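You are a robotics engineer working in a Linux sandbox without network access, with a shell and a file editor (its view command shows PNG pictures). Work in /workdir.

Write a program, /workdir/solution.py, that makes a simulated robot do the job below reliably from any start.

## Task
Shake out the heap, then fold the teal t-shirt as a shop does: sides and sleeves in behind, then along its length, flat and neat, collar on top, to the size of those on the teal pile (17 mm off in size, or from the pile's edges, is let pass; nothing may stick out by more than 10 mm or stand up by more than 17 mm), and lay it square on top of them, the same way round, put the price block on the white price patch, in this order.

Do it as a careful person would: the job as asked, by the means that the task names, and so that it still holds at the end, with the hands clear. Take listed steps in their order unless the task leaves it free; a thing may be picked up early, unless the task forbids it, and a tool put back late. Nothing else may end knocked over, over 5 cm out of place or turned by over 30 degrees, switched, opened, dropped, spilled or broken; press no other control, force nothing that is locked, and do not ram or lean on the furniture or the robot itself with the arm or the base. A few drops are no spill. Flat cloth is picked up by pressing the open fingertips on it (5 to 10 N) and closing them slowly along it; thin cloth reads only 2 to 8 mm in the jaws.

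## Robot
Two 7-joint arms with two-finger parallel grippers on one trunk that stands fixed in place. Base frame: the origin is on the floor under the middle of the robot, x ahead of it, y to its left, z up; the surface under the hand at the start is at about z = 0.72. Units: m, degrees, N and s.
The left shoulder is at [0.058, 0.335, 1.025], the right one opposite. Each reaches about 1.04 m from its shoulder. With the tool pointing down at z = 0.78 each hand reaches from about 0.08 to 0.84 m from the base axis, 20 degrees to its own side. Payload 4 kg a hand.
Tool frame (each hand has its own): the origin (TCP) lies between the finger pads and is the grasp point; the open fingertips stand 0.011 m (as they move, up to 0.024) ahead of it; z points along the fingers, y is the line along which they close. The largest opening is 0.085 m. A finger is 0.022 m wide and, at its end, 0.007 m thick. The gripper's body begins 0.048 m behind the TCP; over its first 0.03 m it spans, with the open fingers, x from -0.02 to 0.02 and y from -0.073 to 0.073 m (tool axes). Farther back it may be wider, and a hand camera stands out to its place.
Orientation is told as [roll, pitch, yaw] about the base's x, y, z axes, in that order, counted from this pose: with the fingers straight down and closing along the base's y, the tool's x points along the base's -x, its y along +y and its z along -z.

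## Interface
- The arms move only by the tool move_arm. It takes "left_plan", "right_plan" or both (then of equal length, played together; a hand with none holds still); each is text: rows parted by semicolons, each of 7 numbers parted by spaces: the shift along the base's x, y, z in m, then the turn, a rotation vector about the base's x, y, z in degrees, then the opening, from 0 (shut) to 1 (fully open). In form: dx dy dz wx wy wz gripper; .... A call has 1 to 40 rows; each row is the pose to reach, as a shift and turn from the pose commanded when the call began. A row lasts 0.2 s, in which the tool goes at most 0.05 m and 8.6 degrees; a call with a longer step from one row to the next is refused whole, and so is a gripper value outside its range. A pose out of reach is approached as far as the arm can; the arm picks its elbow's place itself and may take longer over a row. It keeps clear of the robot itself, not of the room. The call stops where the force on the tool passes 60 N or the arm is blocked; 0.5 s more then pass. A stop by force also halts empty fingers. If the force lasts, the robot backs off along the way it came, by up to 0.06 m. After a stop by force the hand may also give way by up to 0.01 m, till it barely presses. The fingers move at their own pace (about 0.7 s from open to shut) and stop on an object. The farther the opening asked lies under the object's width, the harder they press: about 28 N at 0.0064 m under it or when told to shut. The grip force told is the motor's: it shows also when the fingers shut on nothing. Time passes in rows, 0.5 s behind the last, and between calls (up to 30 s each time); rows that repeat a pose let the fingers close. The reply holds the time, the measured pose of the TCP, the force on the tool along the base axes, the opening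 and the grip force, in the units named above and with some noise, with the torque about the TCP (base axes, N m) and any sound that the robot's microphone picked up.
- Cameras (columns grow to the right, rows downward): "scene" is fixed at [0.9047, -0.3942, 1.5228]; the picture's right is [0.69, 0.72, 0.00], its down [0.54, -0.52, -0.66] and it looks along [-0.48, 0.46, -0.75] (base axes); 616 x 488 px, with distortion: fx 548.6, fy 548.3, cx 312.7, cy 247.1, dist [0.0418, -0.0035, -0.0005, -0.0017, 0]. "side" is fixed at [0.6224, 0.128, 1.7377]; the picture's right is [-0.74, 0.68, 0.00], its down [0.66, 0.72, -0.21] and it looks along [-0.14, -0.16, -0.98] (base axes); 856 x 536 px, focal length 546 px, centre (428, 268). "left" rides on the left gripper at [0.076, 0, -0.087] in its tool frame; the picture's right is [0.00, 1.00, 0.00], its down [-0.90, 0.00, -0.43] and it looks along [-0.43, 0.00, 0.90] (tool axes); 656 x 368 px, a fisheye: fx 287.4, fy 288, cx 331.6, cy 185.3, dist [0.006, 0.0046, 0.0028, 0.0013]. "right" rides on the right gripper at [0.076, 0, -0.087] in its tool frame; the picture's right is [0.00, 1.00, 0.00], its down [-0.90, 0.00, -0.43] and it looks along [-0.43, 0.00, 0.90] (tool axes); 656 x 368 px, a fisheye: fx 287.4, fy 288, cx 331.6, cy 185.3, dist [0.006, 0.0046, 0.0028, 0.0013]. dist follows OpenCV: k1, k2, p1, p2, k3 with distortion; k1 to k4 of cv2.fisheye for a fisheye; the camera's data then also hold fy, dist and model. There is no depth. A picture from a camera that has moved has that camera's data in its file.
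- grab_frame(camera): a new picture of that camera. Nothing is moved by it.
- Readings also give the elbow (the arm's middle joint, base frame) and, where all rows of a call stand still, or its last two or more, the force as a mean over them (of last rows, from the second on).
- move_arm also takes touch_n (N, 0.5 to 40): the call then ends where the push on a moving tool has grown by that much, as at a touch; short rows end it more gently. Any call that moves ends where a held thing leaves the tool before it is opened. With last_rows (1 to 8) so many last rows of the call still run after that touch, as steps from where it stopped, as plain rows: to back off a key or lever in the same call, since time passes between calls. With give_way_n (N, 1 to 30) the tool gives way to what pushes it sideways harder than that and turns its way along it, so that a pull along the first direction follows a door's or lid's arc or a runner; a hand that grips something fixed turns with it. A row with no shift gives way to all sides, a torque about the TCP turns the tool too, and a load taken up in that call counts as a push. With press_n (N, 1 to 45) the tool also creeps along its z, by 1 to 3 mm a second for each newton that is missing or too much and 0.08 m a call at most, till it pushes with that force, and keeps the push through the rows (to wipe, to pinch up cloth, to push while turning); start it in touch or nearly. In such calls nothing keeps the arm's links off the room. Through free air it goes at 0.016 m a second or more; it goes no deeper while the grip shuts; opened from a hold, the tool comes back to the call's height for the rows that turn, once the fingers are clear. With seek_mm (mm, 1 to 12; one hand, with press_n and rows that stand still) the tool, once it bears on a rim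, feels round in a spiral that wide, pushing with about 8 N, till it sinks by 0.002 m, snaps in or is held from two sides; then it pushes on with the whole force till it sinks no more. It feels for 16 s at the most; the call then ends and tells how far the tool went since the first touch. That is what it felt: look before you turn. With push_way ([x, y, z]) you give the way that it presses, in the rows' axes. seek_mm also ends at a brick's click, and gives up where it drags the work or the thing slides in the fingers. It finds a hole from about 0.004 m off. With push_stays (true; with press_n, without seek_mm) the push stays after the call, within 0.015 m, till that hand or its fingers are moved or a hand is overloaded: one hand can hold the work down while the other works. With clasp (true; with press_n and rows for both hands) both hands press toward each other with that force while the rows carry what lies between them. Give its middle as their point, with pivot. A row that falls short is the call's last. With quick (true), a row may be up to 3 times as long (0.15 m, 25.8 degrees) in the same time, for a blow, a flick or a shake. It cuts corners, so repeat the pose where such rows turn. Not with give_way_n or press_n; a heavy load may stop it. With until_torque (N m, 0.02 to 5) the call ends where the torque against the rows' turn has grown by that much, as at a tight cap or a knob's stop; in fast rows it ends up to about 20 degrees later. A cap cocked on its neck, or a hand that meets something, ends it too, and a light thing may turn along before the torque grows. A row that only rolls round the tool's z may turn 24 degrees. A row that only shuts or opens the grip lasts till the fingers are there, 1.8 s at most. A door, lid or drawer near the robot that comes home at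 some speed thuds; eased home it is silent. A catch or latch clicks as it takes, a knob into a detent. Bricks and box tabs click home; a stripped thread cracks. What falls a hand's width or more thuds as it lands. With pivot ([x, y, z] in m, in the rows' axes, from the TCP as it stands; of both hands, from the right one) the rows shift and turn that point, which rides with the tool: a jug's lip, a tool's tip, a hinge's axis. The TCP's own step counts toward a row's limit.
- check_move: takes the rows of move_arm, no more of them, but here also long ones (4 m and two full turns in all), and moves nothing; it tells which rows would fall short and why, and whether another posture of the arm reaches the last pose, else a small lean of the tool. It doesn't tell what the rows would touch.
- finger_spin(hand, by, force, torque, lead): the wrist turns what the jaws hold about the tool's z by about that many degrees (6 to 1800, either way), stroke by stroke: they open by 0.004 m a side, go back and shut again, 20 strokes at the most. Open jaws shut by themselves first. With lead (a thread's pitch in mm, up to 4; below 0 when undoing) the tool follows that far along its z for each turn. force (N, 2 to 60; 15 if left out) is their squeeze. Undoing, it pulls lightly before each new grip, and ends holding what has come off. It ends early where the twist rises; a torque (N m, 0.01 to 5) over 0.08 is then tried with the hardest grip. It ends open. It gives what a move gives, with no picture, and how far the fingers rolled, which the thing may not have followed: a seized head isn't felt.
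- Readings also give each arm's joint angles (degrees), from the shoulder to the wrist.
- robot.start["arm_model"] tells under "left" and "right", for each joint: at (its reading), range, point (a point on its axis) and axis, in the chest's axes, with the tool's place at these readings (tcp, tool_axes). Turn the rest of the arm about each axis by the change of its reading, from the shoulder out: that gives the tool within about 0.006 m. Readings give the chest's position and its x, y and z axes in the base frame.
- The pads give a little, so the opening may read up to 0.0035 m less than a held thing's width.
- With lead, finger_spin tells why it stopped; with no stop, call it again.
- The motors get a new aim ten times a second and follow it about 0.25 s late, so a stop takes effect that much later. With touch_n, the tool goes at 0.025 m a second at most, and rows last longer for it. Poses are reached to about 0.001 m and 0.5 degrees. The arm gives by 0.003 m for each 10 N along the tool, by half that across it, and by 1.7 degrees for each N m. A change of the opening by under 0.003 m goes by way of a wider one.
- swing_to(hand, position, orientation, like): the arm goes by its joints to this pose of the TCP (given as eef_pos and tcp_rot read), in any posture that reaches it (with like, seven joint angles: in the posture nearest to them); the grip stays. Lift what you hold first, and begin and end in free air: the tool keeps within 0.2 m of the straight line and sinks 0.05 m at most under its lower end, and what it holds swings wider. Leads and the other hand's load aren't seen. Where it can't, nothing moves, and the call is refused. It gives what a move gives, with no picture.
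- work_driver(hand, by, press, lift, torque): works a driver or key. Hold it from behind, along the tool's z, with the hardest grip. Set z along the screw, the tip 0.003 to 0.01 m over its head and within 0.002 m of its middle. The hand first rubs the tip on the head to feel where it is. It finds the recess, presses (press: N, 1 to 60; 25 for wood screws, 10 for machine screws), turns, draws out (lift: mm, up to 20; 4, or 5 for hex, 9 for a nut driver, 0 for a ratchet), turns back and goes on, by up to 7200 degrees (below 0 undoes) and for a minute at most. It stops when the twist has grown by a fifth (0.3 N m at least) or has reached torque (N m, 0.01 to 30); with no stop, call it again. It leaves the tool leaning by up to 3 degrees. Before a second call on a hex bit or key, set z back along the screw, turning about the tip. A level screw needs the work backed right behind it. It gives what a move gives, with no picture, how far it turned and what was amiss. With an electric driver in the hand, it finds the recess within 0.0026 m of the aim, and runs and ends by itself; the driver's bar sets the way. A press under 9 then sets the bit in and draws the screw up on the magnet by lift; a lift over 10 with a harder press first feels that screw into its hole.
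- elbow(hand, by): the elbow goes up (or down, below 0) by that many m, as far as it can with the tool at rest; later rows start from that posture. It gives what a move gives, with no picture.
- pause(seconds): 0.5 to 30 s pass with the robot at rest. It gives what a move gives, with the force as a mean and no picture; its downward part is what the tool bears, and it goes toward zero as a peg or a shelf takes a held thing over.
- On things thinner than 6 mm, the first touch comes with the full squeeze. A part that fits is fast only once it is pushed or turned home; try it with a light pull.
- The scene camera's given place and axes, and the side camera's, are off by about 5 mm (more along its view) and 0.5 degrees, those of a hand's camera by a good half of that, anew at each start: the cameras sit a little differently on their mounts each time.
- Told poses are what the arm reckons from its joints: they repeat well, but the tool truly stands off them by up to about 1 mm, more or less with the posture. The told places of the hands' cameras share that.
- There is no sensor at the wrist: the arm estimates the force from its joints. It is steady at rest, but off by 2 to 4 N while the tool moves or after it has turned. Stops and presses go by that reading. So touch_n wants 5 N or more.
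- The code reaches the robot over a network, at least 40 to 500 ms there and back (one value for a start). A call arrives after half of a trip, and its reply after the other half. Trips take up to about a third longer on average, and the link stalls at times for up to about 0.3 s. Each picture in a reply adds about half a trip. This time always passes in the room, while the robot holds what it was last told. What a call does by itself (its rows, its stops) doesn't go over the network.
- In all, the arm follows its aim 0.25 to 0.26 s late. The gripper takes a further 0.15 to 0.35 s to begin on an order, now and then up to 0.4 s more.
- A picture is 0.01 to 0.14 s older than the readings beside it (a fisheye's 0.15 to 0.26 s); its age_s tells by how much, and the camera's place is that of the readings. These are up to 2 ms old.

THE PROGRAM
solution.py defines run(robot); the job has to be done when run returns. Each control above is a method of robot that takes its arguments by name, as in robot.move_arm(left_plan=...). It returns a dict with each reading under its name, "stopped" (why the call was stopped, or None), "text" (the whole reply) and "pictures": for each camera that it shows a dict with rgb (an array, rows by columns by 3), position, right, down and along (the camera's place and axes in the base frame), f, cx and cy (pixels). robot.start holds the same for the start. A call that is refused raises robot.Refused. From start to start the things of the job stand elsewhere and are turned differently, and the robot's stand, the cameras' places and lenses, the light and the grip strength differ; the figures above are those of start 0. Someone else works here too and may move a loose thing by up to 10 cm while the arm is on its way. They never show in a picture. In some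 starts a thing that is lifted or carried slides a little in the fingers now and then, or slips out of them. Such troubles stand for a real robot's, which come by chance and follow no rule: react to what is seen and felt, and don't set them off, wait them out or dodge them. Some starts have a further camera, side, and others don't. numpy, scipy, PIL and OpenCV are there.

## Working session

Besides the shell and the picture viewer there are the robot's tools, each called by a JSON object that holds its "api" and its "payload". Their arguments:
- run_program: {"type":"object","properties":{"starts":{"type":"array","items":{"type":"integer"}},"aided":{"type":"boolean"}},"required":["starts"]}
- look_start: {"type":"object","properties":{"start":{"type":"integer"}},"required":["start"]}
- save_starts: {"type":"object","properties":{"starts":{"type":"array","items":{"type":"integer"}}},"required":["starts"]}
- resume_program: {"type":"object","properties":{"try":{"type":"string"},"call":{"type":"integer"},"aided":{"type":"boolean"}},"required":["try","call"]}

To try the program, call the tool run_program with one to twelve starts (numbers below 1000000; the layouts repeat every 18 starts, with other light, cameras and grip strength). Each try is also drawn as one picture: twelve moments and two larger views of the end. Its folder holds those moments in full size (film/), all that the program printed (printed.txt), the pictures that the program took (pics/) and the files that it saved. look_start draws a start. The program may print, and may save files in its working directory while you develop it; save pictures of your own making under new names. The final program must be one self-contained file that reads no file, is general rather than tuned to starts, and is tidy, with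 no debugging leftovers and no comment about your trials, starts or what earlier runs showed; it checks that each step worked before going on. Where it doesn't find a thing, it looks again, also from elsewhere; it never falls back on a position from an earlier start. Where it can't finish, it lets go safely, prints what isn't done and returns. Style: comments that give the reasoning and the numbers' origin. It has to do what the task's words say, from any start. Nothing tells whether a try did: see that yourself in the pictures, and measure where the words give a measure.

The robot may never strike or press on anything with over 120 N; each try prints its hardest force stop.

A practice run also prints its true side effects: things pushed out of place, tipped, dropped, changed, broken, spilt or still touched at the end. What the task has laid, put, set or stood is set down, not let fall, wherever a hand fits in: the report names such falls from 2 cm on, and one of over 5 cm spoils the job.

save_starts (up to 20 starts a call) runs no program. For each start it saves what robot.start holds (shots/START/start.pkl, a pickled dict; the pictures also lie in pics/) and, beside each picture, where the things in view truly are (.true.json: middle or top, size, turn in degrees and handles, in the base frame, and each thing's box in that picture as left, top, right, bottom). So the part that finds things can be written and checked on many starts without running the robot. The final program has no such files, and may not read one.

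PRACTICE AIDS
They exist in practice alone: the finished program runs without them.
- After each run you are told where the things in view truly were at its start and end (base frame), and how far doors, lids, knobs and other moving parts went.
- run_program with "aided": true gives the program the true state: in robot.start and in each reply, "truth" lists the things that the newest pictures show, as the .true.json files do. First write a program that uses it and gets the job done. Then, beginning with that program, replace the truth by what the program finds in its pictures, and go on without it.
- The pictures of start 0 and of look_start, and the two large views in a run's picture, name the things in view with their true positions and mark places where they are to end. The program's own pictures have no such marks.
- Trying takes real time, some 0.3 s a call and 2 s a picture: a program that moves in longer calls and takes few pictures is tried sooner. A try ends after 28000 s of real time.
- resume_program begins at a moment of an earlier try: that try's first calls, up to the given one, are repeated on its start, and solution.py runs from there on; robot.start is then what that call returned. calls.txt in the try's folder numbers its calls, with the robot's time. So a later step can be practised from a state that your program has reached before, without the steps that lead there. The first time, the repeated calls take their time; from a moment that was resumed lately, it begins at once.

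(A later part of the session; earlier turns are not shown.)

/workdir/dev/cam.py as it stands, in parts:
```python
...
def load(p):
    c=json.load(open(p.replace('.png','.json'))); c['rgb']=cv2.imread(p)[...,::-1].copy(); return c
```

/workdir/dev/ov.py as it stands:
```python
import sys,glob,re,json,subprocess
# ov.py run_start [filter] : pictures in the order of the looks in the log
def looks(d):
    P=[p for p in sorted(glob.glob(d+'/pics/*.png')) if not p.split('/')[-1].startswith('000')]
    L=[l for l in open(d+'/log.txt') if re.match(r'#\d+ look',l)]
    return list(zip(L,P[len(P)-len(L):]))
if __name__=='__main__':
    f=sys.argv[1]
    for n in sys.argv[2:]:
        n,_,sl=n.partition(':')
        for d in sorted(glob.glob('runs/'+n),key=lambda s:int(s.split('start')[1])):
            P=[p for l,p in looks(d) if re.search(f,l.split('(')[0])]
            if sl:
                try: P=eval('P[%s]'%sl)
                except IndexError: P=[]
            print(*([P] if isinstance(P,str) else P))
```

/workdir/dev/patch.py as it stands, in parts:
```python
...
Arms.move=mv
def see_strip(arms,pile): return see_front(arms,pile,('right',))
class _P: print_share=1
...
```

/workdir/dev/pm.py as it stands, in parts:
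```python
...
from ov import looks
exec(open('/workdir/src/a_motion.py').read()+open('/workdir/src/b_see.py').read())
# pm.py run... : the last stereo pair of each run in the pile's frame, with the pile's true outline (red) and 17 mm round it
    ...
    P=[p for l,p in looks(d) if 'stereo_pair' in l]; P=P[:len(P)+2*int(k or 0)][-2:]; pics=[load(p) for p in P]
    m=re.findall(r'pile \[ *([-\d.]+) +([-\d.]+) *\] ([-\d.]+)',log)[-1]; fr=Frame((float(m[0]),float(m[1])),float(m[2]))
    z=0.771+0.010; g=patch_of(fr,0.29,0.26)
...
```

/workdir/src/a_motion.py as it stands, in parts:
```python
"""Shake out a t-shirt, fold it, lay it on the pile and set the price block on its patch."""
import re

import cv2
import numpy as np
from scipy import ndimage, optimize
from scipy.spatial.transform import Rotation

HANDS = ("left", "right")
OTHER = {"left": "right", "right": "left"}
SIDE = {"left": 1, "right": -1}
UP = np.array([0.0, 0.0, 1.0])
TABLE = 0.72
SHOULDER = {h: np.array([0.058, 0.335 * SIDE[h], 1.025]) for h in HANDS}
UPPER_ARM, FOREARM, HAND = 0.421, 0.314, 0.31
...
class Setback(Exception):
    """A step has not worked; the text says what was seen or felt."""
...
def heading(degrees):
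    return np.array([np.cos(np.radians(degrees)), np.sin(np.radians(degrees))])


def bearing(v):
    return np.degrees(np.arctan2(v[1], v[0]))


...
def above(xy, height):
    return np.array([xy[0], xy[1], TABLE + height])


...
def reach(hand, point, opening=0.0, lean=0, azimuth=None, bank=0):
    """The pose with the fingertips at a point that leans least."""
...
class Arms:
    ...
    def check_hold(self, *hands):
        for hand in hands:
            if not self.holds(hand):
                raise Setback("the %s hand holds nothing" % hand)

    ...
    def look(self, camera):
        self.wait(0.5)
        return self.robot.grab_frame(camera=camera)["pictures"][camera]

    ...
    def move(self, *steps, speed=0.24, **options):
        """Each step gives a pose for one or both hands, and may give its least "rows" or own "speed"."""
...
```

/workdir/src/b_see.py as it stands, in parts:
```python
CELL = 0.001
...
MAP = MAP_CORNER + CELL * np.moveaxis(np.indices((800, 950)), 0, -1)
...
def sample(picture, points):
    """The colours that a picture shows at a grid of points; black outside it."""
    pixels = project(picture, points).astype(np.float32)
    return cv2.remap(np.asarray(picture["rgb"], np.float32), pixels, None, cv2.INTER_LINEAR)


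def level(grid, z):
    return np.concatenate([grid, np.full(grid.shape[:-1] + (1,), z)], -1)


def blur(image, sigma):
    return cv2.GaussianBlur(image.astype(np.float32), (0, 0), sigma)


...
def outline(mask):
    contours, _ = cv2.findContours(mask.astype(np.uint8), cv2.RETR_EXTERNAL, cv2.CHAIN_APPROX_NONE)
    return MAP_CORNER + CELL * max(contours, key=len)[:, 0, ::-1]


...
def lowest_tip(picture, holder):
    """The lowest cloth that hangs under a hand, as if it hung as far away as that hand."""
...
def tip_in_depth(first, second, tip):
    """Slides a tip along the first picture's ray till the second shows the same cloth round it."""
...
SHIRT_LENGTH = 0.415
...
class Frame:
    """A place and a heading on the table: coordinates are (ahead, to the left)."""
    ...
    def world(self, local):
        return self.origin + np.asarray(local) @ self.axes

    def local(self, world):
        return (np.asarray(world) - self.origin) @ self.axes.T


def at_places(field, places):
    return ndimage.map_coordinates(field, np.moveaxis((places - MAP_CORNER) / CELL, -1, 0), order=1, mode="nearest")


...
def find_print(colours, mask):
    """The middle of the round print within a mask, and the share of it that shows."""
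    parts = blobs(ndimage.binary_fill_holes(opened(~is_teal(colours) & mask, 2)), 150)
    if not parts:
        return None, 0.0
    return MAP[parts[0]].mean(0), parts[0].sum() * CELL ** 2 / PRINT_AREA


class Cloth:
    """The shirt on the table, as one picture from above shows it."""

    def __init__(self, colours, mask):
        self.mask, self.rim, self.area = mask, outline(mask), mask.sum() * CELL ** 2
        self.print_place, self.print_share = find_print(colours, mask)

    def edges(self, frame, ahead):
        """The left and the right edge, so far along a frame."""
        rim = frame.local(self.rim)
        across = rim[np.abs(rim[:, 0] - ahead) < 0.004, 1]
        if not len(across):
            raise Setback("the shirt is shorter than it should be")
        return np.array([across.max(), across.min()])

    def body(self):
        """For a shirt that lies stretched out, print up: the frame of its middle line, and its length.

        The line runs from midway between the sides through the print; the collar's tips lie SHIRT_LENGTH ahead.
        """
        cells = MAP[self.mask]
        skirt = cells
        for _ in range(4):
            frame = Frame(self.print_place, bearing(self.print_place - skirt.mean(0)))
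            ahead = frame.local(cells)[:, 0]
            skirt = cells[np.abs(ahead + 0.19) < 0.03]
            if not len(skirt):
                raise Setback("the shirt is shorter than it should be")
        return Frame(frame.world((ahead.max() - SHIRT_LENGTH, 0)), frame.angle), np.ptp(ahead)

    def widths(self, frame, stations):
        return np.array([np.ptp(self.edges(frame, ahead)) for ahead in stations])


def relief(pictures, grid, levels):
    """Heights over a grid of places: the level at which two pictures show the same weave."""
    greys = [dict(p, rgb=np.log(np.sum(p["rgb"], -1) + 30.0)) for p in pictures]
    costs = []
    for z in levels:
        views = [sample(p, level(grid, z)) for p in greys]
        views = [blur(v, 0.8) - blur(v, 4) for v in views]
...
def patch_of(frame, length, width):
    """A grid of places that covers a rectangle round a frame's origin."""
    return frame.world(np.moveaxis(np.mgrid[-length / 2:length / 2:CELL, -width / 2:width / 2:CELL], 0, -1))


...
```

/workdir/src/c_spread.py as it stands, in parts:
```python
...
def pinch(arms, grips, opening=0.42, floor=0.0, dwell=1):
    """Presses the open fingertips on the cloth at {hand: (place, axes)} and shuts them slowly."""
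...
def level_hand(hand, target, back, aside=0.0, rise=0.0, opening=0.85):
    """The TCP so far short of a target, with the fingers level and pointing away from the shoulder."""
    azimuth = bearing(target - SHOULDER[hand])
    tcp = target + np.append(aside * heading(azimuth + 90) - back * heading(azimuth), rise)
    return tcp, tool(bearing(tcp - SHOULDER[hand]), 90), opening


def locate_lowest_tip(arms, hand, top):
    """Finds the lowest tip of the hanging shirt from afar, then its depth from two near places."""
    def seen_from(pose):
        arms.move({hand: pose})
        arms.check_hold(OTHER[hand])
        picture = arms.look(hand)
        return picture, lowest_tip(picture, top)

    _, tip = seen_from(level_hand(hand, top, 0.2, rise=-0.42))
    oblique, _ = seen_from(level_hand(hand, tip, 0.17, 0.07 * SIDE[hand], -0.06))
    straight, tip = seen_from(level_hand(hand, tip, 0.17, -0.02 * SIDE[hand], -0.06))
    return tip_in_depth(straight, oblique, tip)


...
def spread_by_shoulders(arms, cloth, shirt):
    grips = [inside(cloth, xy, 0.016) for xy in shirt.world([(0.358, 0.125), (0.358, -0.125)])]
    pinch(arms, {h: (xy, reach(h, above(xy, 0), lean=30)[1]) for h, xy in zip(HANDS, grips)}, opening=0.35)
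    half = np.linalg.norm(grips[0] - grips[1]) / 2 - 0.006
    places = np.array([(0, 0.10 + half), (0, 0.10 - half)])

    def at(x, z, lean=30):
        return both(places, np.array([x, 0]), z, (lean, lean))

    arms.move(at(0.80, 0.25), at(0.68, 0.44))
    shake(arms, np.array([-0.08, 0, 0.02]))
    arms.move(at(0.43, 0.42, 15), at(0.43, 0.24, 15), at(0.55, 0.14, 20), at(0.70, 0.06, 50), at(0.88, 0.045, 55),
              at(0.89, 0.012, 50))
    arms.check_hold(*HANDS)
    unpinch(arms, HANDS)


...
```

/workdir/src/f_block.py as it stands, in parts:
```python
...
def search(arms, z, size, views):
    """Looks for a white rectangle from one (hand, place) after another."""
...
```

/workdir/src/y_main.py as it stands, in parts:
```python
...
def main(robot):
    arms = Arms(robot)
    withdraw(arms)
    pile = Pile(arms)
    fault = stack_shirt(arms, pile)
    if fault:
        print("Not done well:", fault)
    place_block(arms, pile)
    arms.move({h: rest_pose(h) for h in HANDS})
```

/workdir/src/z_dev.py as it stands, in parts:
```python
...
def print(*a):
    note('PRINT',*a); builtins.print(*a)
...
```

```bash
cd /workdir && cat dev/lays.py; timeout 500 python3 dev/lays.py | cut -c1-200 | head -130
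```

```text
import sys,glob,re,pickle,os; sys.path.insert(0,'/workdir/dev')
from cam import load
from ov import looks
exec(''.join(open(f).read() for f in sorted(glob.glob('/workdir/src/[a-f]_*.py'))))
D=pickle.load(open('/tmp/lays.pkl','rb')) if os.path.exists('/tmp/lays.pkl') else {}
def cloth_of(p):
    pic=load(p); col=sample(pic,level(MAP,0.725)); return pic,col,Cloth(col,teal_parts(col,MAP[...,1]<-0.125)[0])
if __name__=='__main__':
  for a in sys.argv[1:]:
    for d in sorted(glob.glob('runs/'+a+'*')):
        T=open(d+'/log.txt').read()
        for l,p in looks(d):
            if p in D or 'see_shirt' not in l or "'neck'" not in l: continue
            prev=T[:T.index(l)].split('\n')[-4]
            if 'lay_diag' not in prev: continue
            pic,col,c=cloth_of(p); fr,fit=fit_shirt(c.mask); t=eval(l[l.index('('):])
            D[p]=dict(o=fr.origin,a=fr.angle,fit=fit,area=c.area,share=c.print_share,own=fr.local(np.array(t[0])[:,:2]),neck=fr.local(t[2][:2]))
  pickle.dump(D,open('/tmp/lays.pkl','wb'))
  for p,v in D.items(): print(p[5:-9],round(v['a']),round(v['fit'],2),round(v['area'],3),round(v['share'],2),'neck',(v['neck']*1000).round(),'OK ' if np.linalg.norm(v['neck']-(0.4,0))<0.03 else 'bad','up' if v['own'][3,1]>v['own'][2,1] else 'down')
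029_start1/pics/048 38 0.54 0.071 0.35 neck [380. -26.] bad up
029_start1/pics/085 -82 0.56 0.066 0.24 neck [ 327. -142.] bad down
029_start1/pics/109 -89 0.66 0.072 0.19 neck [ 358. -139.] bad down
029_start1/pics/132 -3 0.39 0.089 0.0 neck [240. 198.] bad up
029_start1/pics/154 -67 0.92 0.101 0.0 neck [396. -13.] OK  down
029_start1/pics/177 14 0.76 0.104 0.52 neck [390.  10.] OK  up
029_start10/pics/048 33 0.93 0.083 0.12 neck [396.   3.] OK  up
029_start13/pics/048 7 1.0 0.094 0.0 neck [402.   2.] OK  down
029_start13/pics/074 13 0.99 0.1 0.83 neck [401.  -2.] OK  up
029_start14/pics/048 32 0.87 0.083 0.23 neck [398.   5.] OK  up
029_start2/pics/050 33 0.85 0.081 0.2 neck [400.   6.] OK  up
029_start2/pics/107 -65 0.93 0.079 0.78 neck [397.   4.] OK  up
029_start2/pics/131 13 1.0 0.097 0.0 neck [397.   3.] OK  down
029_start4/pics/048 14 0.65 0.099 0.89 neck [401.  -1.] OK  up
029_start5/pics/047 33 0.89 0.082 0.18 neck [401.   6.] OK  up
029_start5/pics/103 21 0.99 0.099 0.0 neck [401.   2.] OK  down
029_start5/pics/126 16 0.97 0.102 0.89 neck [400.   4.] OK  up
029_start7/pics/048 37 0.8 0.085 0.18 neck [394.   2.] OK  up
029_start7/pics/085 -110 0.73 0.084 0.0 neck [401.  -5.] OK  down
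029_start7/pics/109 17 0.86 0.075 0.0 neck [382. 105.] bad up
029_start7/pics/142 -58 1.0 0.084 0.85 neck [401.  -3.] OK  up
029_start7/pics/165 15 1.0 0.096 0.0 neck [397.   2.] OK  down
035_start0/pics/050 16 0.87 0.097 0.0 neck [406.  -2.] OK  down
035_start0/pics/077 13 1.0 0.089 0.09 neck [405.  -5.] OK  up
035_start1/pics/048 21 0.93 0.083 0.0 neck [390.   7.] OK  down
035_start1/pics/075 3 0.94 0.084 0.0 neck [393.   5.] OK  up
035_start1/pics/167 10 0.85 0.083 0.0 neck [394.   4.] OK  up
035_start1/pics/234 37 0.44 0.105 0.45 neck [238.  94.] bad down
035_start1/pics/257 12 0.96 0.093 0.0 neck [392.   6.] OK  down
035_start1/pics/280 9 1.0 0.086 0.0 neck [394.   1.] OK  up
035_start1/pics/303 13 0.97 0.087 0.0 neck [393.   4.] OK  down
035_start1/pics/325 4 0.94 0.085 0.0 neck [394.   3.] OK  up
035_start13/pics/051 11 0.99 0.1 0.0 neck [401.   2.] OK  down
035_start13/pics/079 18 0.99 0.104 0.85 neck [401.  -2.] OK  up
035_start14/pics/049 23 0.83 0.073 0.0 neck [398.   5.] OK  down
035_start14/pics/076 166 0.54 0.053 0.0 neck [451. 132.] bad down
035_start14/pics/102 -81 0.9 0.079 0.85 neck [402.  -7.] OK  up
035_start14/pics/127 -70 0.73 0.068 0.33 neck [ 374. -136.] bad up
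035_start14/pics/150 131 0.55 0.068 0.22 neck [ 409. -125.] bad up
035_start14/pics/174 135 0.58 0.076 0.26 neck [ 444. -107.] bad up
035_start14/pics/197 -74 0.34 0.053 0.01 neck [383. -60.] bad up
035_start14/pics/221 10 0.62 0.054 0.19 neck [294. 135.] bad down
035_start14/pics/244 9 1.0 0.093 0.11 neck [398.  -0.] OK  up
035_start14/pics/266 -77 0.94 0.084 0.0 neck [402.  -5.] OK  down
035_start14/pics/289 -81 0.89 0.084 0.0 neck [403.  -3.] OK  down
035_start14/pics/311 -85 0.94 0.083 0.0 neck [403.  -6.] OK  down
035_start16/pics/049 19 0.94 0.08 0.0 neck [396.   5.] OK  down
035_start16/pics/275 1 0.46 0.095 0.0 neck [137.  10.] bad up
035_start16/pics/326 -3 0.65 0.084 0.01 neck [386.  82.] bad up
035_start17/pics/050 23 1.0 0.097 0.0 neck [400.   2.] OK  down
035_start17/pics/090 163 0.41 0.049 0.0 neck [297. -97.] bad down
035_start17/pics/116 13 1.0 0.102 0.43 neck [400.   1.] OK  up
035_start2/pics/051 8 1.0 0.069 0.0 neck [400.   3.] OK  down
035_start2/pics/078 -80 0.82 0.072 0.0 neck [401.  -7.] OK  up
035_start2/pics/104 153 0.75 0.064 0.09 neck [394.  -4.] OK  up
035_start2/pics/129 -80 0.87 0.079 0.0 neck [400.  -7.] OK  up
035_start2/pics/153 -76 0.99 0.084 0.03 neck [400.  -5.] OK  up
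035_start3/pics/050 17 0.87 0.103 0.0 neck [398.   4.] OK  down
035_start3/pics/078 15 0.94 0.101 0.9 neck [398.   1.] OK  up
035_start3/pics/190 42 0.63 0.065 0.52 neck [396.  85.] bad up
035_start3/pics/213 137 0.45 0.067 0.36 neck [ 464. -246.] bad up
035_start3/pics/235 132 0.62 0.061 0.37 neck [ 425. -113.] bad up
035_start3/pics/258 29 0.55 0.079 0.16 neck [-18. -73.] bad up
035_start3/pics/280 -38 0.51 0.066 0.0 neck [ 248. -220.] bad up
035_start6/pics/049 18 1.0 0.079 0.0 neck [397.   4.] OK  down
035_start6/pics/076 -83 0.83 0.081 0.0 neck [403.  -6.] OK  up
035_start6/pics/102 -89 0.73 0.078 0.0 neck [404.  -9.] OK  up
035_start6/pics/127 -59 0.38 0.08 0.0 neck [ 338. -161.] bad up
035_start6/pics/151 26 0.72 0.079 0.0 neck [401.   5.] OK  down
035_start6/pics/175 -84 0.8 0.088 0.87 neck [403.  -9.] OK  up
035_start6/pics/198 11 0.48 0.078 0.0 neck [389.   1.] OK  up
035_start6/pics/221 -110 0.46 0.113 0.0 neck [ 243. -114.] bad up
035_start6/pics/244 -114 0.46 0.111 0.07 neck [228. -87.] bad down
035_start6/pics/267 18 0.97 0.1 0.91 neck [398.   2.] OK  up
035_start7/pics/049 158 1.0 0.066 0.0 neck [404.   1.] OK  up
035_start7/pics/076 -77 0.92 0.092 0.84 neck [398.  -9.] OK  up
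035_start8/pics/049 19 1.0 0.085 0.0 neck [397.   0.] OK  down
035_start8/pics/129 13 1.0 0.081 0.0 neck [398.  -0.] OK  up
035_start8/pics/153 -170 0.49 0.098 0.38 neck [355.  32.] bad up
035_start8/pics/177 12 1.0 0.091 0.0 neck [397.  -0.] OK  down
035_start8/pics/200 15 1.0 0.092 0.24 neck [398.  -2.] OK  up
035_start9/pics/049 22 0.93 0.095 0.0 neck [392.   3.] OK  down
035_start9/pics/077 19 0.93 0.093 0.31 neck [391.   1.] OK  up
035_start9/pics/173 133 0.7 0.075 0.16 neck [ 440. -136.] bad down
035_start9/pics/197 -66 0.93 0.099 0.31 neck [402. -11.] OK  up
```

```bash
cd /workdir && cat dev/stg.py dev/tv.py; python3 dev/tv.py 5 $(python3 dev/stg.py 035 -1)
```

```text
import sys,glob,re; sys.path.insert(0,'/workdir/dev')
from ov import looks
# stg.py run : open lay, after first tuck, strip
for d in sorted(glob.glob('runs/'+sys.argv[1]+'*'),key=lambda s:int(s.split('start')[1])):
    L=[(l,p) for l,p in looks(d) if 'see_shirt' in l]
    for i,(l,p) in enumerate(L):
        if 'fold_sides' in l and i+1<len(L): print(*[L[i+int(k)][1] for k in sys.argv[2:] or (-1,0,1)])
import sys,glob; sys.path.insert(0,'/workdir/dev')
from cam import *
# tv.py cols files...   (prefix r: raw)
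o=[]; k=dict(x0=0.46,x1=1.02,y0=-0.15,y1=0.45,res=0.00125); cols=int(sys.argv[1])
for f in sys.argv[2:]:
    if f.startswith('r:'):
        im=cv2.imread(f[2:])[...,::-1]; h,w=im.shape[:2]; s=max(448/h,480/w)*0.85; im=cv2.resize(im,None,fx=s,fy=s,interpolation=cv2.INTER_CUBIC); x=(im.shape[1]-480)//2; im=im[:448,max(x,0):max(x,0)+480]; im=np.pad(im,((0,448-im.shape[0]),(0,480-im.shape[1]),(0,0))).copy()
    elif f.startswith('p:'):
        kk=dict(x0=0.6,x1=0.936,y0=-0.42,y1=-0.06,res=0.00075); im=grid(top(load(f[2:]),z=0.78,**kk),**kk)[:448,:480].copy()
    else: im=grid(top(load(f),z=0.725,**k),**k)[:448,:480].copy()
    cv2.putText(im,f.replace('runs/','').replace('pics/','').replace('.png',''),(60,440),0,0.45,(255,255,255)); o.append(im)
o+=[o[0]*0]*(-len(o)%cols)
cv2.imwrite('/workdir/pics/m.png',np.vstack([np.hstack(o[i:i+cols]) for i in range(0,len(o),cols)])[...,::-1])
im=cv2.imread('/workdir/pics/m.png'); s=min(1,1900/im.shape[1],1300/im.shape[0]); cv2.imwrite('/workdir/pics/m.png',cv2.resize(im,None,fx=s,fy=s,interpolation=cv2.INTER_AREA))
```

View /workdir/pics/m.png

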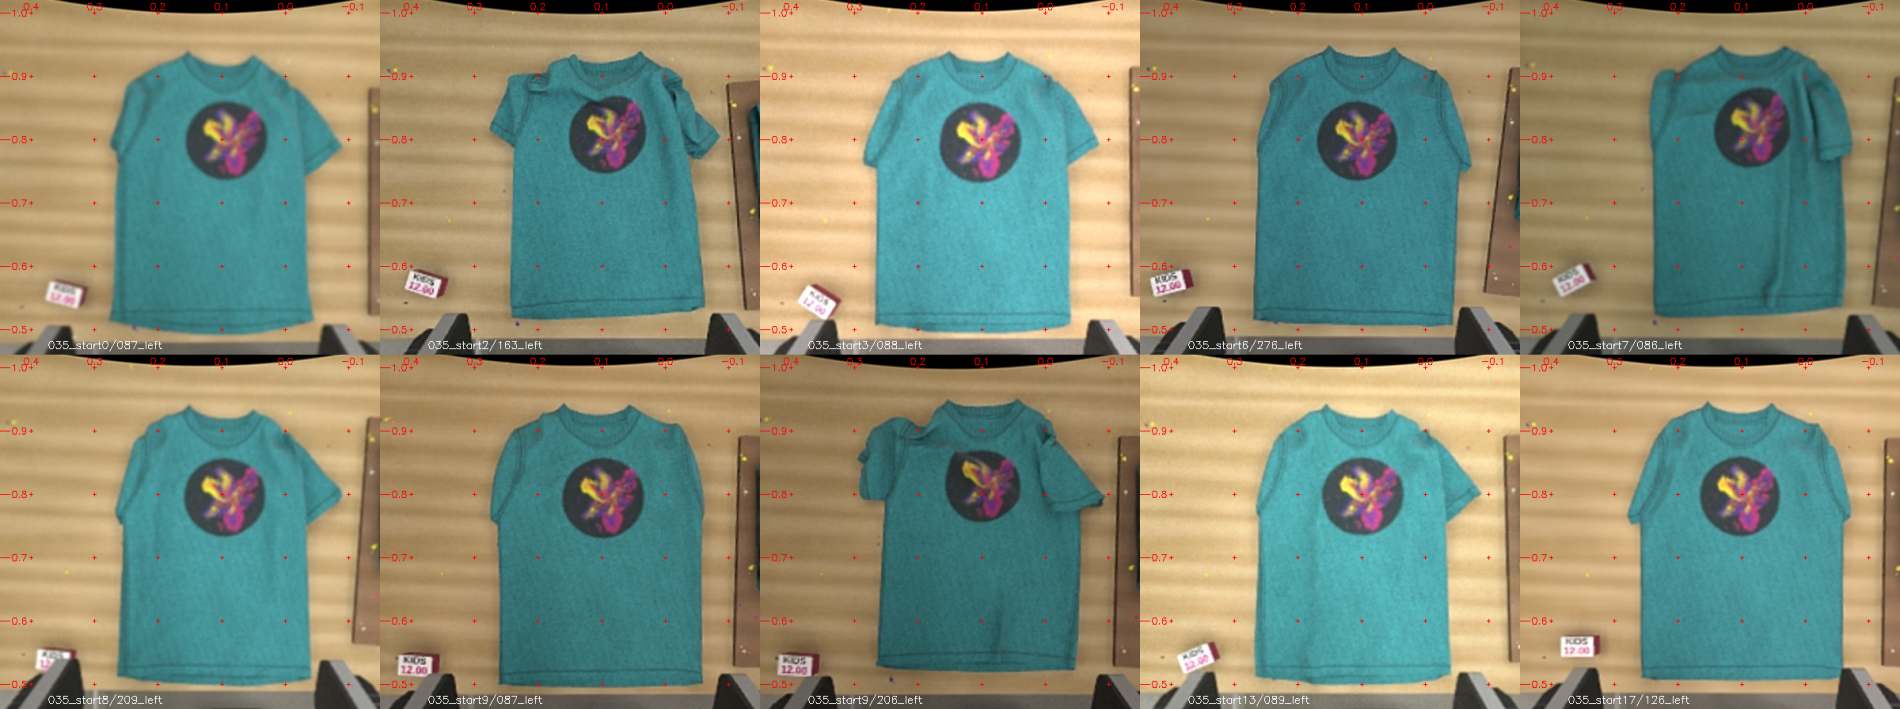

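```bash
cd /workdir && cp -r src /tmp/src_035 && python3 - <<'EOF'
import re
def sub(f,a,b,n=1):
    s=open(f).read(); assert s.count(a)>=1,(f,a); open(f,'w').write(s.replace(a,b) if n==0 else s.replace(a,b,n))
def subdef(f,name,new,indent=''):
    s=open(f).read(); m=re.search(r'^%sdef %s\(.*?(?=^\n^%s(?:\n|def |class |[A-Z#])|\Z)'%(indent,name,indent),s,re.S|re.M); assert m,name
    open(f,'w').write(s[:m.start()]+new.strip('\n')+'\n'+s[m.end():])
open('/workdir/dev/ed.py','w').write('''import re
def sub(f,a,b):
    f='/workdir/src/'+f; s=open(f).read(); assert s.count(a)==1,(f,a,s.count(a)); open(f,'w').write(s.replace(a,b))
def subdef(f,name,new):
    import ast
    f='/workdir/src/'+f; s=open(f).read(); L=s.split('\\n')
    n=[n for n in ast.walk(ast.parse(s)) if isinstance(n,(ast.FunctionDef,ast.ClassDef)) and n.name==name]; assert len(n)==1,(name,len(n))
    L[n[0].lineno-1:n[0].end_lineno]=new.strip('\\n').split('\\n'); open(f,'w').write('\\n'.join(L))
''')
EOF
cd dev && python3 - <<'EOF'
from ed import *
subdef('b_see.py','Cloth','''
class Cloth:
    """The shirt on the table, as one picture from above shows it."""

    def __init__(self, colours, mask):
        self.colours, self.mask, self.rim, self.area = colours, mask, outline(mask), mask.sum() * CELL ** 2
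        self.print_place, self.print_share = find_print(colours, mask)

    def faces_up(self, shirt):
        """Whether the front is on top: the print shows or, where a flap hides it, the low seam of the neck."""
        grey = np.log(self.colours[..., 1:].sum(-1) + 1)
        seams = blur(grey, 4) - blur(grey, 1.2)
        across = np.linspace(-0.045, 0.045, 60)

        def darkness(low, half, shift):
            arc = np.transpose([low + (0.403 - low) * np.abs(across / half) ** 2.4, across + shift])
            return np.percentile(at_places(seams, shirt.world(arc)), 20)

        arcs = np.mgrid[0.336:0.361:0.0015, 0.056:0.07:0.004, -0.012:0.013:0.002].reshape(3, -1).T
        return self.print_share > 0.05 or max(darkness(*arc) for arc in arcs) > 0.013

    def edges(self, frame, ahead):
        """The left and the right edge, so far along a frame."""
        rim = frame.local(self.rim)
        across = rim[np.abs(rim[:, 0] - ahead) < 0.004, 1]
        if not len(across):
            raise Setback("the shirt is shorter than it should be")
        return np.array([across.max(), across.min()])

    def widths(self, frame, stations):
        return np.array([np.ptp(self.edges(frame, ahead)) for ahead in stations])

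    def collar_tips(self, angle):
        """The foremost points to the left and to the right of the print, for a shirt that heads this way."""
        ahead, across = Frame(self.print_place, angle).local(self.rim).T
        return np.array([self.rim[np.where(np.abs(across - side) < 0.035, ahead, -1).argmax()] for side in (0.05, -0.05)])

    def body(self):
        """For a shirt that lies stretched out, print up: the frame of its middle line, and its length.

        The line runs from midway between the sides to midway between the collar's tips, SHIRT_LENGTH ahead.
        """
        cells = MAP[self.mask]
        skirt = cells
        for _ in range(4):
            angle = bearing(self.print_place - skirt.mean(0))
            ahead = Frame(self.print_place, angle).local(cells)[:, 0]
            skirt = cells[np.abs(ahead + 0.19) < 0.03]
            if not len(skirt):
                raise Setback("the shirt is shorter than it should be")
        neck = self.collar_tips(angle).mean(0)
        angle = bearing(neck - skirt.mean(0))
        return Frame(neck - SHIRT_LENGTH * heading(angle), angle), np.ptp(ahead)
''')
subdef('c_spread.py','locate_lowest_tip','''
def locate_lowest_tip(arms, hand, top):
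    """Finds the lowest tip of the hanging shirt from afar, then its depth from two near places."""
    tip, pictures = top - 0.42 * UP, []
    for back, aside, rise in ((0.2, 0.0, 0.0), (0.19, 0.075, -0.02), (0.17, -0.02, -0.05)):
        aim = np.append(tip[:2], max(tip[2], top[2] - 0.53))
        arms.move({hand: level_hand(hand, aim, back, aside * SIDE[hand], rise)})
        arms.check_hold(OTHER[hand])
        pictures.append(arms.look(hand))
        tip = lowest_tip(pictures[-1], top)
    return tip_in_depth(pictures[2], pictures[1], tip)
''')
sub('c_spread.py','''    pinch(arms, {h: (xy, reach(h, above(xy, 0), lean=30)[1]) for h, xy in zip(HANDS, grips)}, opening=0.35)
''','''    axes = (reach("left", above(grips[0], 0), lean=30, azimuth=max(shirt.angle - 8, -65))[1],
            reach("right", above(grips[1], 0), lean=30 * (shirt.angle > -30), azimuth=shirt.angle + 21)[1])
    pinch(arms, dict(zip(HANDS, zip(grips, axes))), opening=0.35)
''')
EOF
cd .. && cat dev/mock.py | head -120
```

```text
import sys; sys.path.insert(0,'/workdir/dev')
from kin import *
import json,runpy,os
def spheres(h,q,w=0.5):
    p,R,P,A=fk(h,q); S=[]
    for a,b,r in ((P[1],P[3],0.05),(P[3],P[5],0.047),(P[5],p-0.11*R[:,2],0.044)):
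        for t in np.linspace(0,1,12): S.append([*(a*(1-t)+b*t),r])
    for l,r in (([0.076,0,-0.1],0.028),([0.06,0.03,-0.17],0.02),([0.06,-0.03,-0.17],0.02),([0,0.04+0.013*w,-0.065],0.022),([0,-0.04-0.013*w,-0.065],0.022),([0,0.005+0.042*w,0.005],0.013),([0,-0.005-0.042*w,0.005],0.013),([0,0.015+0.04*w,-0.025],0.016),([0,-0.015-0.04*w,-0.025],0.016)):
        S.append([*(p+R@l),r])
    return np.array(S)
def gap(A,B): return (np.linalg.norm(A[:,None,:3]-B[None,:,:3],axis=2)-A[:,None,3]-B[None,:,3]).min()
class Mock:
    class Refused(Exception): pass
    def __init__(s,n=3,verbose=False):
        s.start=pickle.load(open(f'/workdir/shots/{n}/start.pkl','rb')); s.start['truth']=json.load(open(f'/workdir/shots/{n}/pics/000_side.true.json'))['things']
        s.q={h:np.array(s.start[h+'_joint angles']) for h in HANDS}; s.g={h:1 for h in HANDS}; s.t=0; s.n=0; s.verbose=verbose
    def reply(s):
        s.n+=1; r=dict(s.start); r['t']=s.t
        for h in HANDS:
            p,R,P,A=fk(h,s.q[h]); r[h+'_eef_pos']=p.round(4).tolist(); r[h+'_tcp_rot']=Rot.from_matrix(R@R0.T).as_euler('xyz',degrees=True).round(1).tolist()
            r[h+'_joint angles']=s.q[h].round(1).tolist(); r[h+'_width']=max(0.003,s.g[h]*0.085); r[h+'_elbow']=P[3].round(3).tolist()
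        return r
    def grab_frame(s,camera): return s.reply()
    def pause(s,seconds): s.t+=seconds; return s.reply()
    def elbow(s,hand,by): return s.reply()
    def swing_to(s,hand,position,orientation,like):
        s.q[hand]=solve(hand,like,np.array(position),rpy(*orientation)); s.t+=5; return s.reply()
    def move_arm(s,left_plan=None,right_plan=None,**kw):
        rows={h:np.array([[float(v) for v in r.split()] for r in t.split(';')]) for h,t in zip(HANDS,(left_plan,right_plan)) if t}
        N=len(next(iter(rows.values()))); assert all(len(r)==N for r in rows.values()) and N<=40
        z={h:fk(h,s.q[h])[:2] for h in HANDS}; w={}; k=3 if kw.get('quick') else 1
        def note(key,v,lim):
            if v<lim: w[key]=round(float(min(w.get(key,9e9),v)),3)
        for i in range(N):
            for h,r in rows.items():
                pr=r[i-1] if i else np.zeros(7)
                assert np.linalg.norm(r[i,:3]-pr[:3])<=0.05*k and np.degrees((Rot.from_rotvec(r[i,3:6],degrees=True)*Rot.from_rotvec(pr[3:6],degrees=True).inv()).magnitude())<=8.6*k,'long step'
                p=z[h][0]+r[i,:3]; q=solve(h,s.q[h],p,Rot.from_rotvec(r[i,3:6],degrees=True).as_matrix()@z[h][1]); s.g[h]=r[i,6]
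                note(h+' jump',-np.abs(q-s.q[h]).max(),-20*k); s.q[h]=q
                note(h+' short',-np.linalg.norm(fk(h,q)[0]-p),-0.002); lim=np.array(AM[h]['range']); m=np.minimum(q-lim[:,0],lim[:,1]-q)
                note(h+' joint%d'%(m.argmin()+1),m.min(),5)
            L,Rr=(spheres(h,s.q[h],s.g[h]) for h in HANDS)
            note('arms',gap(L,Rr),0.04); note('wall',(0.505-L[:,1]-L[:,3]).min(),0.03)
            note('post',(np.hypot(np.maximum(0,0.745-Rr[:,0]),np.maximum(0,Rr[:,1]+0.405))-Rr[:,3]).min(),0.03)
        s.t+=0.2*N+0.5; s.trace=getattr(s,'trace',[])+['%d:%.1f/%.1f'%(s.n+1,s.g['left'],s.g['right'])]
        import traceback
        if w or s.verbose: builtins.print('call',s.n+1,[f'{f.name}:{f.lineno}' for f in traceback.extract_stack()[-5:-3]],'rows',N,w,{h:s.q[h].round().astype(int).tolist() for h in rows})
        return s.reply()
if __name__=='__main__':
    import warnings; warnings.simplefilter('ignore')
    os.makedirs('/tmp/mock',exist_ok=True); os.chdir('/tmp/mock'); open('log.txt','w'); m=Mock(int(sys.argv[1]) if len(sys.argv)>1 else 3)
    g={'__name__':'sol'}; exec(compile(open('/workdir/solution.py').read(),'solution.py','exec'),g)
    if os.environ.get("RESUME"):
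        a=g["Arms"](m); [a.swing(h,g["rest_pose"](h)) for h in HANDS]; m.start=m.reply(); m.n=0; m.t=0
    if len(sys.argv)>2: exec(open(sys.argv[2]).read(),g)
    g.get('main',g['run'])(m); builtins.print('mock ok, t',m.t,'calls',m.n,*[t for i,t in enumerate(m.trace) if not i or t.split(':')[1]!=m.trace[i-1].split(':')[1]])
```

```bash
cd /workdir && cat > dev/hf.py <<'EOF'
import sys,glob,re; sys.path.insert(0,'/workdir/dev')
import numpy as np
from ov import looks
exec(open('/workdir/src/a_motion.py').read()+open('/workdir/src/b_see.py').read())
for d in sorted(glob.glob('runs/'+sys.argv[1]+'*'),key=lambda s:int(s.split('start')[1])):
    log=open(d+'/log.txt').read()
    L=[l for l,p in looks(d) if "'neck'" in l]; T=lambda l: eval(l[l.index('('):])
    S=[l for l in L if 'see_strip' in l]; F=[l for l in L if 'finish' in l]
    if not F: continue
    m=re.findall(r'pile \[ *([-\d.]+) +([-\d.]+) *\] ([-\d.]+)',log)[-1]; fr=Frame((float(m[0]),float(m[1])),float(m[2]))
    m=re.findall(r'fold \[ *([-\d.]+) +([-\d.]+) *\] ([-\d.]+)',log)[-1]; ff=Frame((float(m[0]),float(m[1])),float(m[2]))
    mm=lambda a:(np.array(a)*1000).round().astype(int).tolist()
    s=T(S[-1]); print(d[5:],'strip own',mm(ff.local(np.array(s[0])[:,:2])),'neck',mm(ff.local(s[2][:2])))
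    for f in (F[0],F[-1]):
        f=T(f); print('     own',mm(fr.local(np.array(f[0])[:,:2])),'neck',mm(fr.local(f[2][:2])),'corners',sorted(mm(fr.local(np.array(f[10])[:,:2]))),'top',f[4],'c',mm(fr.local(f[8][:2])),f[8][2])
EOF
python3 dev/hf.py 035; python3 -c "
import json
for o in json.load(open('shots/0/pics/000_scene.true.json'))['things']:
    print(o)
" | cut -c1-1200
```

```text
035_start0 strip own [[-161, 22], [-179, -38], [138, 44], [96, -56]] neck [204, 22]
     own [[65, 64], [60, -45], [31, 43], [40, -30]] neck [94, 36] corners [[-105, -84], [-101, 79], [103, -71], [104, 81]] top 0.811 c [-12, -1] 0.787
     own [[65, 66], [61, -48], [34, 44], [41, -30]] neck [98, 37] corners [[-105, -85], [-101, 80], [105, -75], [115, 82]] top 0.808 c [-11, 0] 0.785
035_start2 strip own [[-189, 5], [-186, -50], [135, 39], [139, -46]] neck [215, -2]
     own [[73, 21], [63, -44], [60, 24], [46, -22]] neck [104, 13] corners [[-114, 83], [-101, -82], [84, 105], [104, -98]] top 0.807 c [-8, 1] 0.784
     own [[77, 22], [66, -44], [62, 22], [48, -24]] neck [107, 13] corners [[-114, 84], [-97, -89], [86, 105], [106, -100]] top 0.799 c [-7, 1] 0.782
035_start3 strip own [[-205, 31], [-189, -20], [129, 53], [115, -65]] neck [210, 8]
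     own [[65, 16], [84, -73], [51, 25], [42, -25]] neck [81, -3] corners [[-107, -76], [-101, 85], [80, -109], [81, 97]] top 0.809 c [-9, -2] 0.787
     own [[68, 16], [86, -75], [52, 24], [43, -24]] neck [83, -3] corners [[-108, -80], [-101, 88], [82, 103], [86, -105]] top 0.805 c [-7, -2] 0.784
035_start6 strip own [[-189, 0], [-197, -42], [120, 54], [139, -66]] neck [212, -17]
     own [[73, 15], [90, -64], [29, 47], [60, -26]] neck [97, -12] corners [[-109, 73], [-98, -91], [81, 105], [97, -98]] top 0.808 c [-9, -2] 0.783
     own [[74, 16], [91, -63], [30, 48], [61, -24]] neck [99, -10] corners [[-110, 75], [-97, -92], [81, 107], [98, -97]] top 0.803 c [-8, -1] 0.782
035_start7 strip own [[-194, 31], [-157, -24], [129, 39], [120, -43]] neck [217, -2]
     own [[87, 42], [58, -50], [52, 31], [41, -41]] neck [107, 7] corners [[-107, 80], [-105, -88], [98, 94], [105, -93]] top 0.807 c [-7, -1] 0.785
     own [[86, 44], [62, -51], [53, 32], [43, -39]] neck [109, 11] corners [[-108, 83], [-105, -89], [98, 98], [105, -97]] top 0.801 c [-6, 0] 0.782
035_start8 strip own [[-189, 23], [-181, -38], [145, 48], [116, -65]] neck [211, 13]
     own [[71, 43], [61, -39], [58, 16], [41, -26]] neck [77, 11] corners [[-107, 80], [-105, -90], [83, -108], [89, 91]] top 0.811 c [-11, -4] 0.786
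     own [[76, 47], [64, -39], [65, 16], [41, -26]] neck [87, 12] corners [[-108, 83], [-103, -90], [85, -106], [89, 97]] top 0.803 c [-10, -3] 0.783
035_start9 strip own [[-187, 20], [-180, -15], [125, 51], [137, -41]] neck [216, -15]
     own [[79, 38], [81, -30], [55, 59], [48, -15]] neck [110, -10] corners [[-108, -82], [-99, 89], [87, 106], [111, -83]] top 0.809 c [-3, 4] 0.784
     own [[79, 39], [80, -30], [56, 60], [48, -15]] neck [110, -10] corners [[-105, -85], [-102, 90], [83, 109], [109, -89]] top 0.802 c [-3, 4] 0.782
035_start13 strip own [[-194, 20], [-182, -23], [136, 47], [116, -39]] neck [209, 24]
     own [[70, 32], [68, -24], [31, 49], [40, -58]] neck [91, 35] corners [[-105, -76], [-102, 84], [95, 88], [102, -62]] top 0.811 c [-8, 1] 0.787
     own [[71, 28], [70, -25], [35, 48], [41, -58]] neck [97, 36] corners [[-103, -79], [-102, 82], [94, 99], [104, -63]] top 0.803 c [-6, 1] 0.784
035_start17 strip own [[-193, 19], [-155, -10], [133, 58], [138, -60]] neck [217, -4]
     own [[82, 30], [99, -55], [46, 49], [70, -19]] neck [108, 14] corners [[-111, 81], [-98, -91], [87, 117], [106, -90]] top 0.803 c [-3, 3] 0.781
     own [[82, 30], [99, -56], [46, 48], [70, -20]] neck [108, 13] corners [[-106, 88], [-100, -91], [88, 118], [106, -92]] top 0.801 c [-3, 3] 0.78
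{'name': 'teal t-shirt', 'centre': [0.745, 0.146, 0.752], 'corners': [[0.793, 0.028, 0.728], [0.843, 0.102, 0.722], [0.675, 0.245, 0.724], [0.644, 0.197, 0.723]], 'top_z': 0.831, 'own_corners': [[0.666, 0.141, 0.721], [0.738, 0.151, 0.721], [0.794, 0.048, 0.721], [0.69, 0.223, 0.721]], 'lies_open': 0.2, 'neck': [0.829, 0.124, 0.725], 'box': [428, 287, 535, 413]}
{'name': 'price block', 'centre': [0.563, 0.337, 0.735], 'size': [0.05, 0.03, 0.03], 'yaw': -105.0, 'tilt': 0, 'foot_top_z': [0.72, 0.75], 'box': [443, 213, 475, 241]}
{'name': 'white price patch', 'top': [0.568, -0.25, 0.729], 'size': [0.09, 0.07], 'yaw': -90.0}
{'name': 'market board', 'centre': [0.703, -0.251, 0.724], 'size': [0.23, 0.36, 0.009], 'yaw': -90.0, 'tilt': 0, 'foot_top_z': [0.72, 0.729], 'box': [137, 360, 394, 497]}
{'name': 'folded teal t-shirt', 'centre': [0.751, -0.254, 0.76], 'size': [0.189, 0.229, 0.021], 'yaw': -89.0, 'tilt': 0, 'foot_top_z': [0.75, 0.771], 'box': [208, 421, 379, 496]}
{'name': 'folded teal t-shirt', 'centre': [0.749, -0.251, 0.739], 'size': [0.189, 0.229, 0.021], 'yaw': -92.0, 'tilt': 0, 'foot_top_z': [0.727, 0.751], 'box': [207, 421, 339, 496]}
```

```bash
cd /workdir && cat > /tmp/t5.py <<'EOF'
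import sys,glob,re; sys.path.insert(0,'/workdir/dev')
from cam import load
from ov import looks
exec(''.join(open(f).read() for f in sorted(glob.glob('/workdir/src/[a-f]_*.py'))))
rows=[]
for d in sorted(glob.glob('runs/035*'),key=lambda s:int(s.split('start')[1])):
    log=open(d+'/log.txt').read()
    L=[(l,p) for l,p in looks(d) if 'place_block' in l]
    k=[i for i,(l,p) in enumerate(L) if 'place_block/search' in l]
    if not k or 'start7' in d: continue
    m=re.findall(r'label \[0.09 0.07\] \[ *([-\d.]+) +([-\d.]+) *\] ([-\d.]+)',log)[-1]; fr=Frame((float(m[0]),float(m[1])),0)
    g=patch_of(fr,0.13,0.13); col=[]
    for l,p in [L[k[-1]+1]]+[x for x in L[k[-1]+2:k[-1]+7] if 'right' in x[1]]:
        im=sample(load(p),level(g,0.759))[::-1,::-1,::-1].astype(np.uint8); col.append(cv2.resize(im,None,fx=2,fy=2,interpolation=cv2.INTER_CUBIC))
    rows.append(np.vstack(col))
cv2.imwrite('pics/m.png',np.hstack(rows))
EOF
python3 /tmp/t5.py
```

```text
(no output)
```

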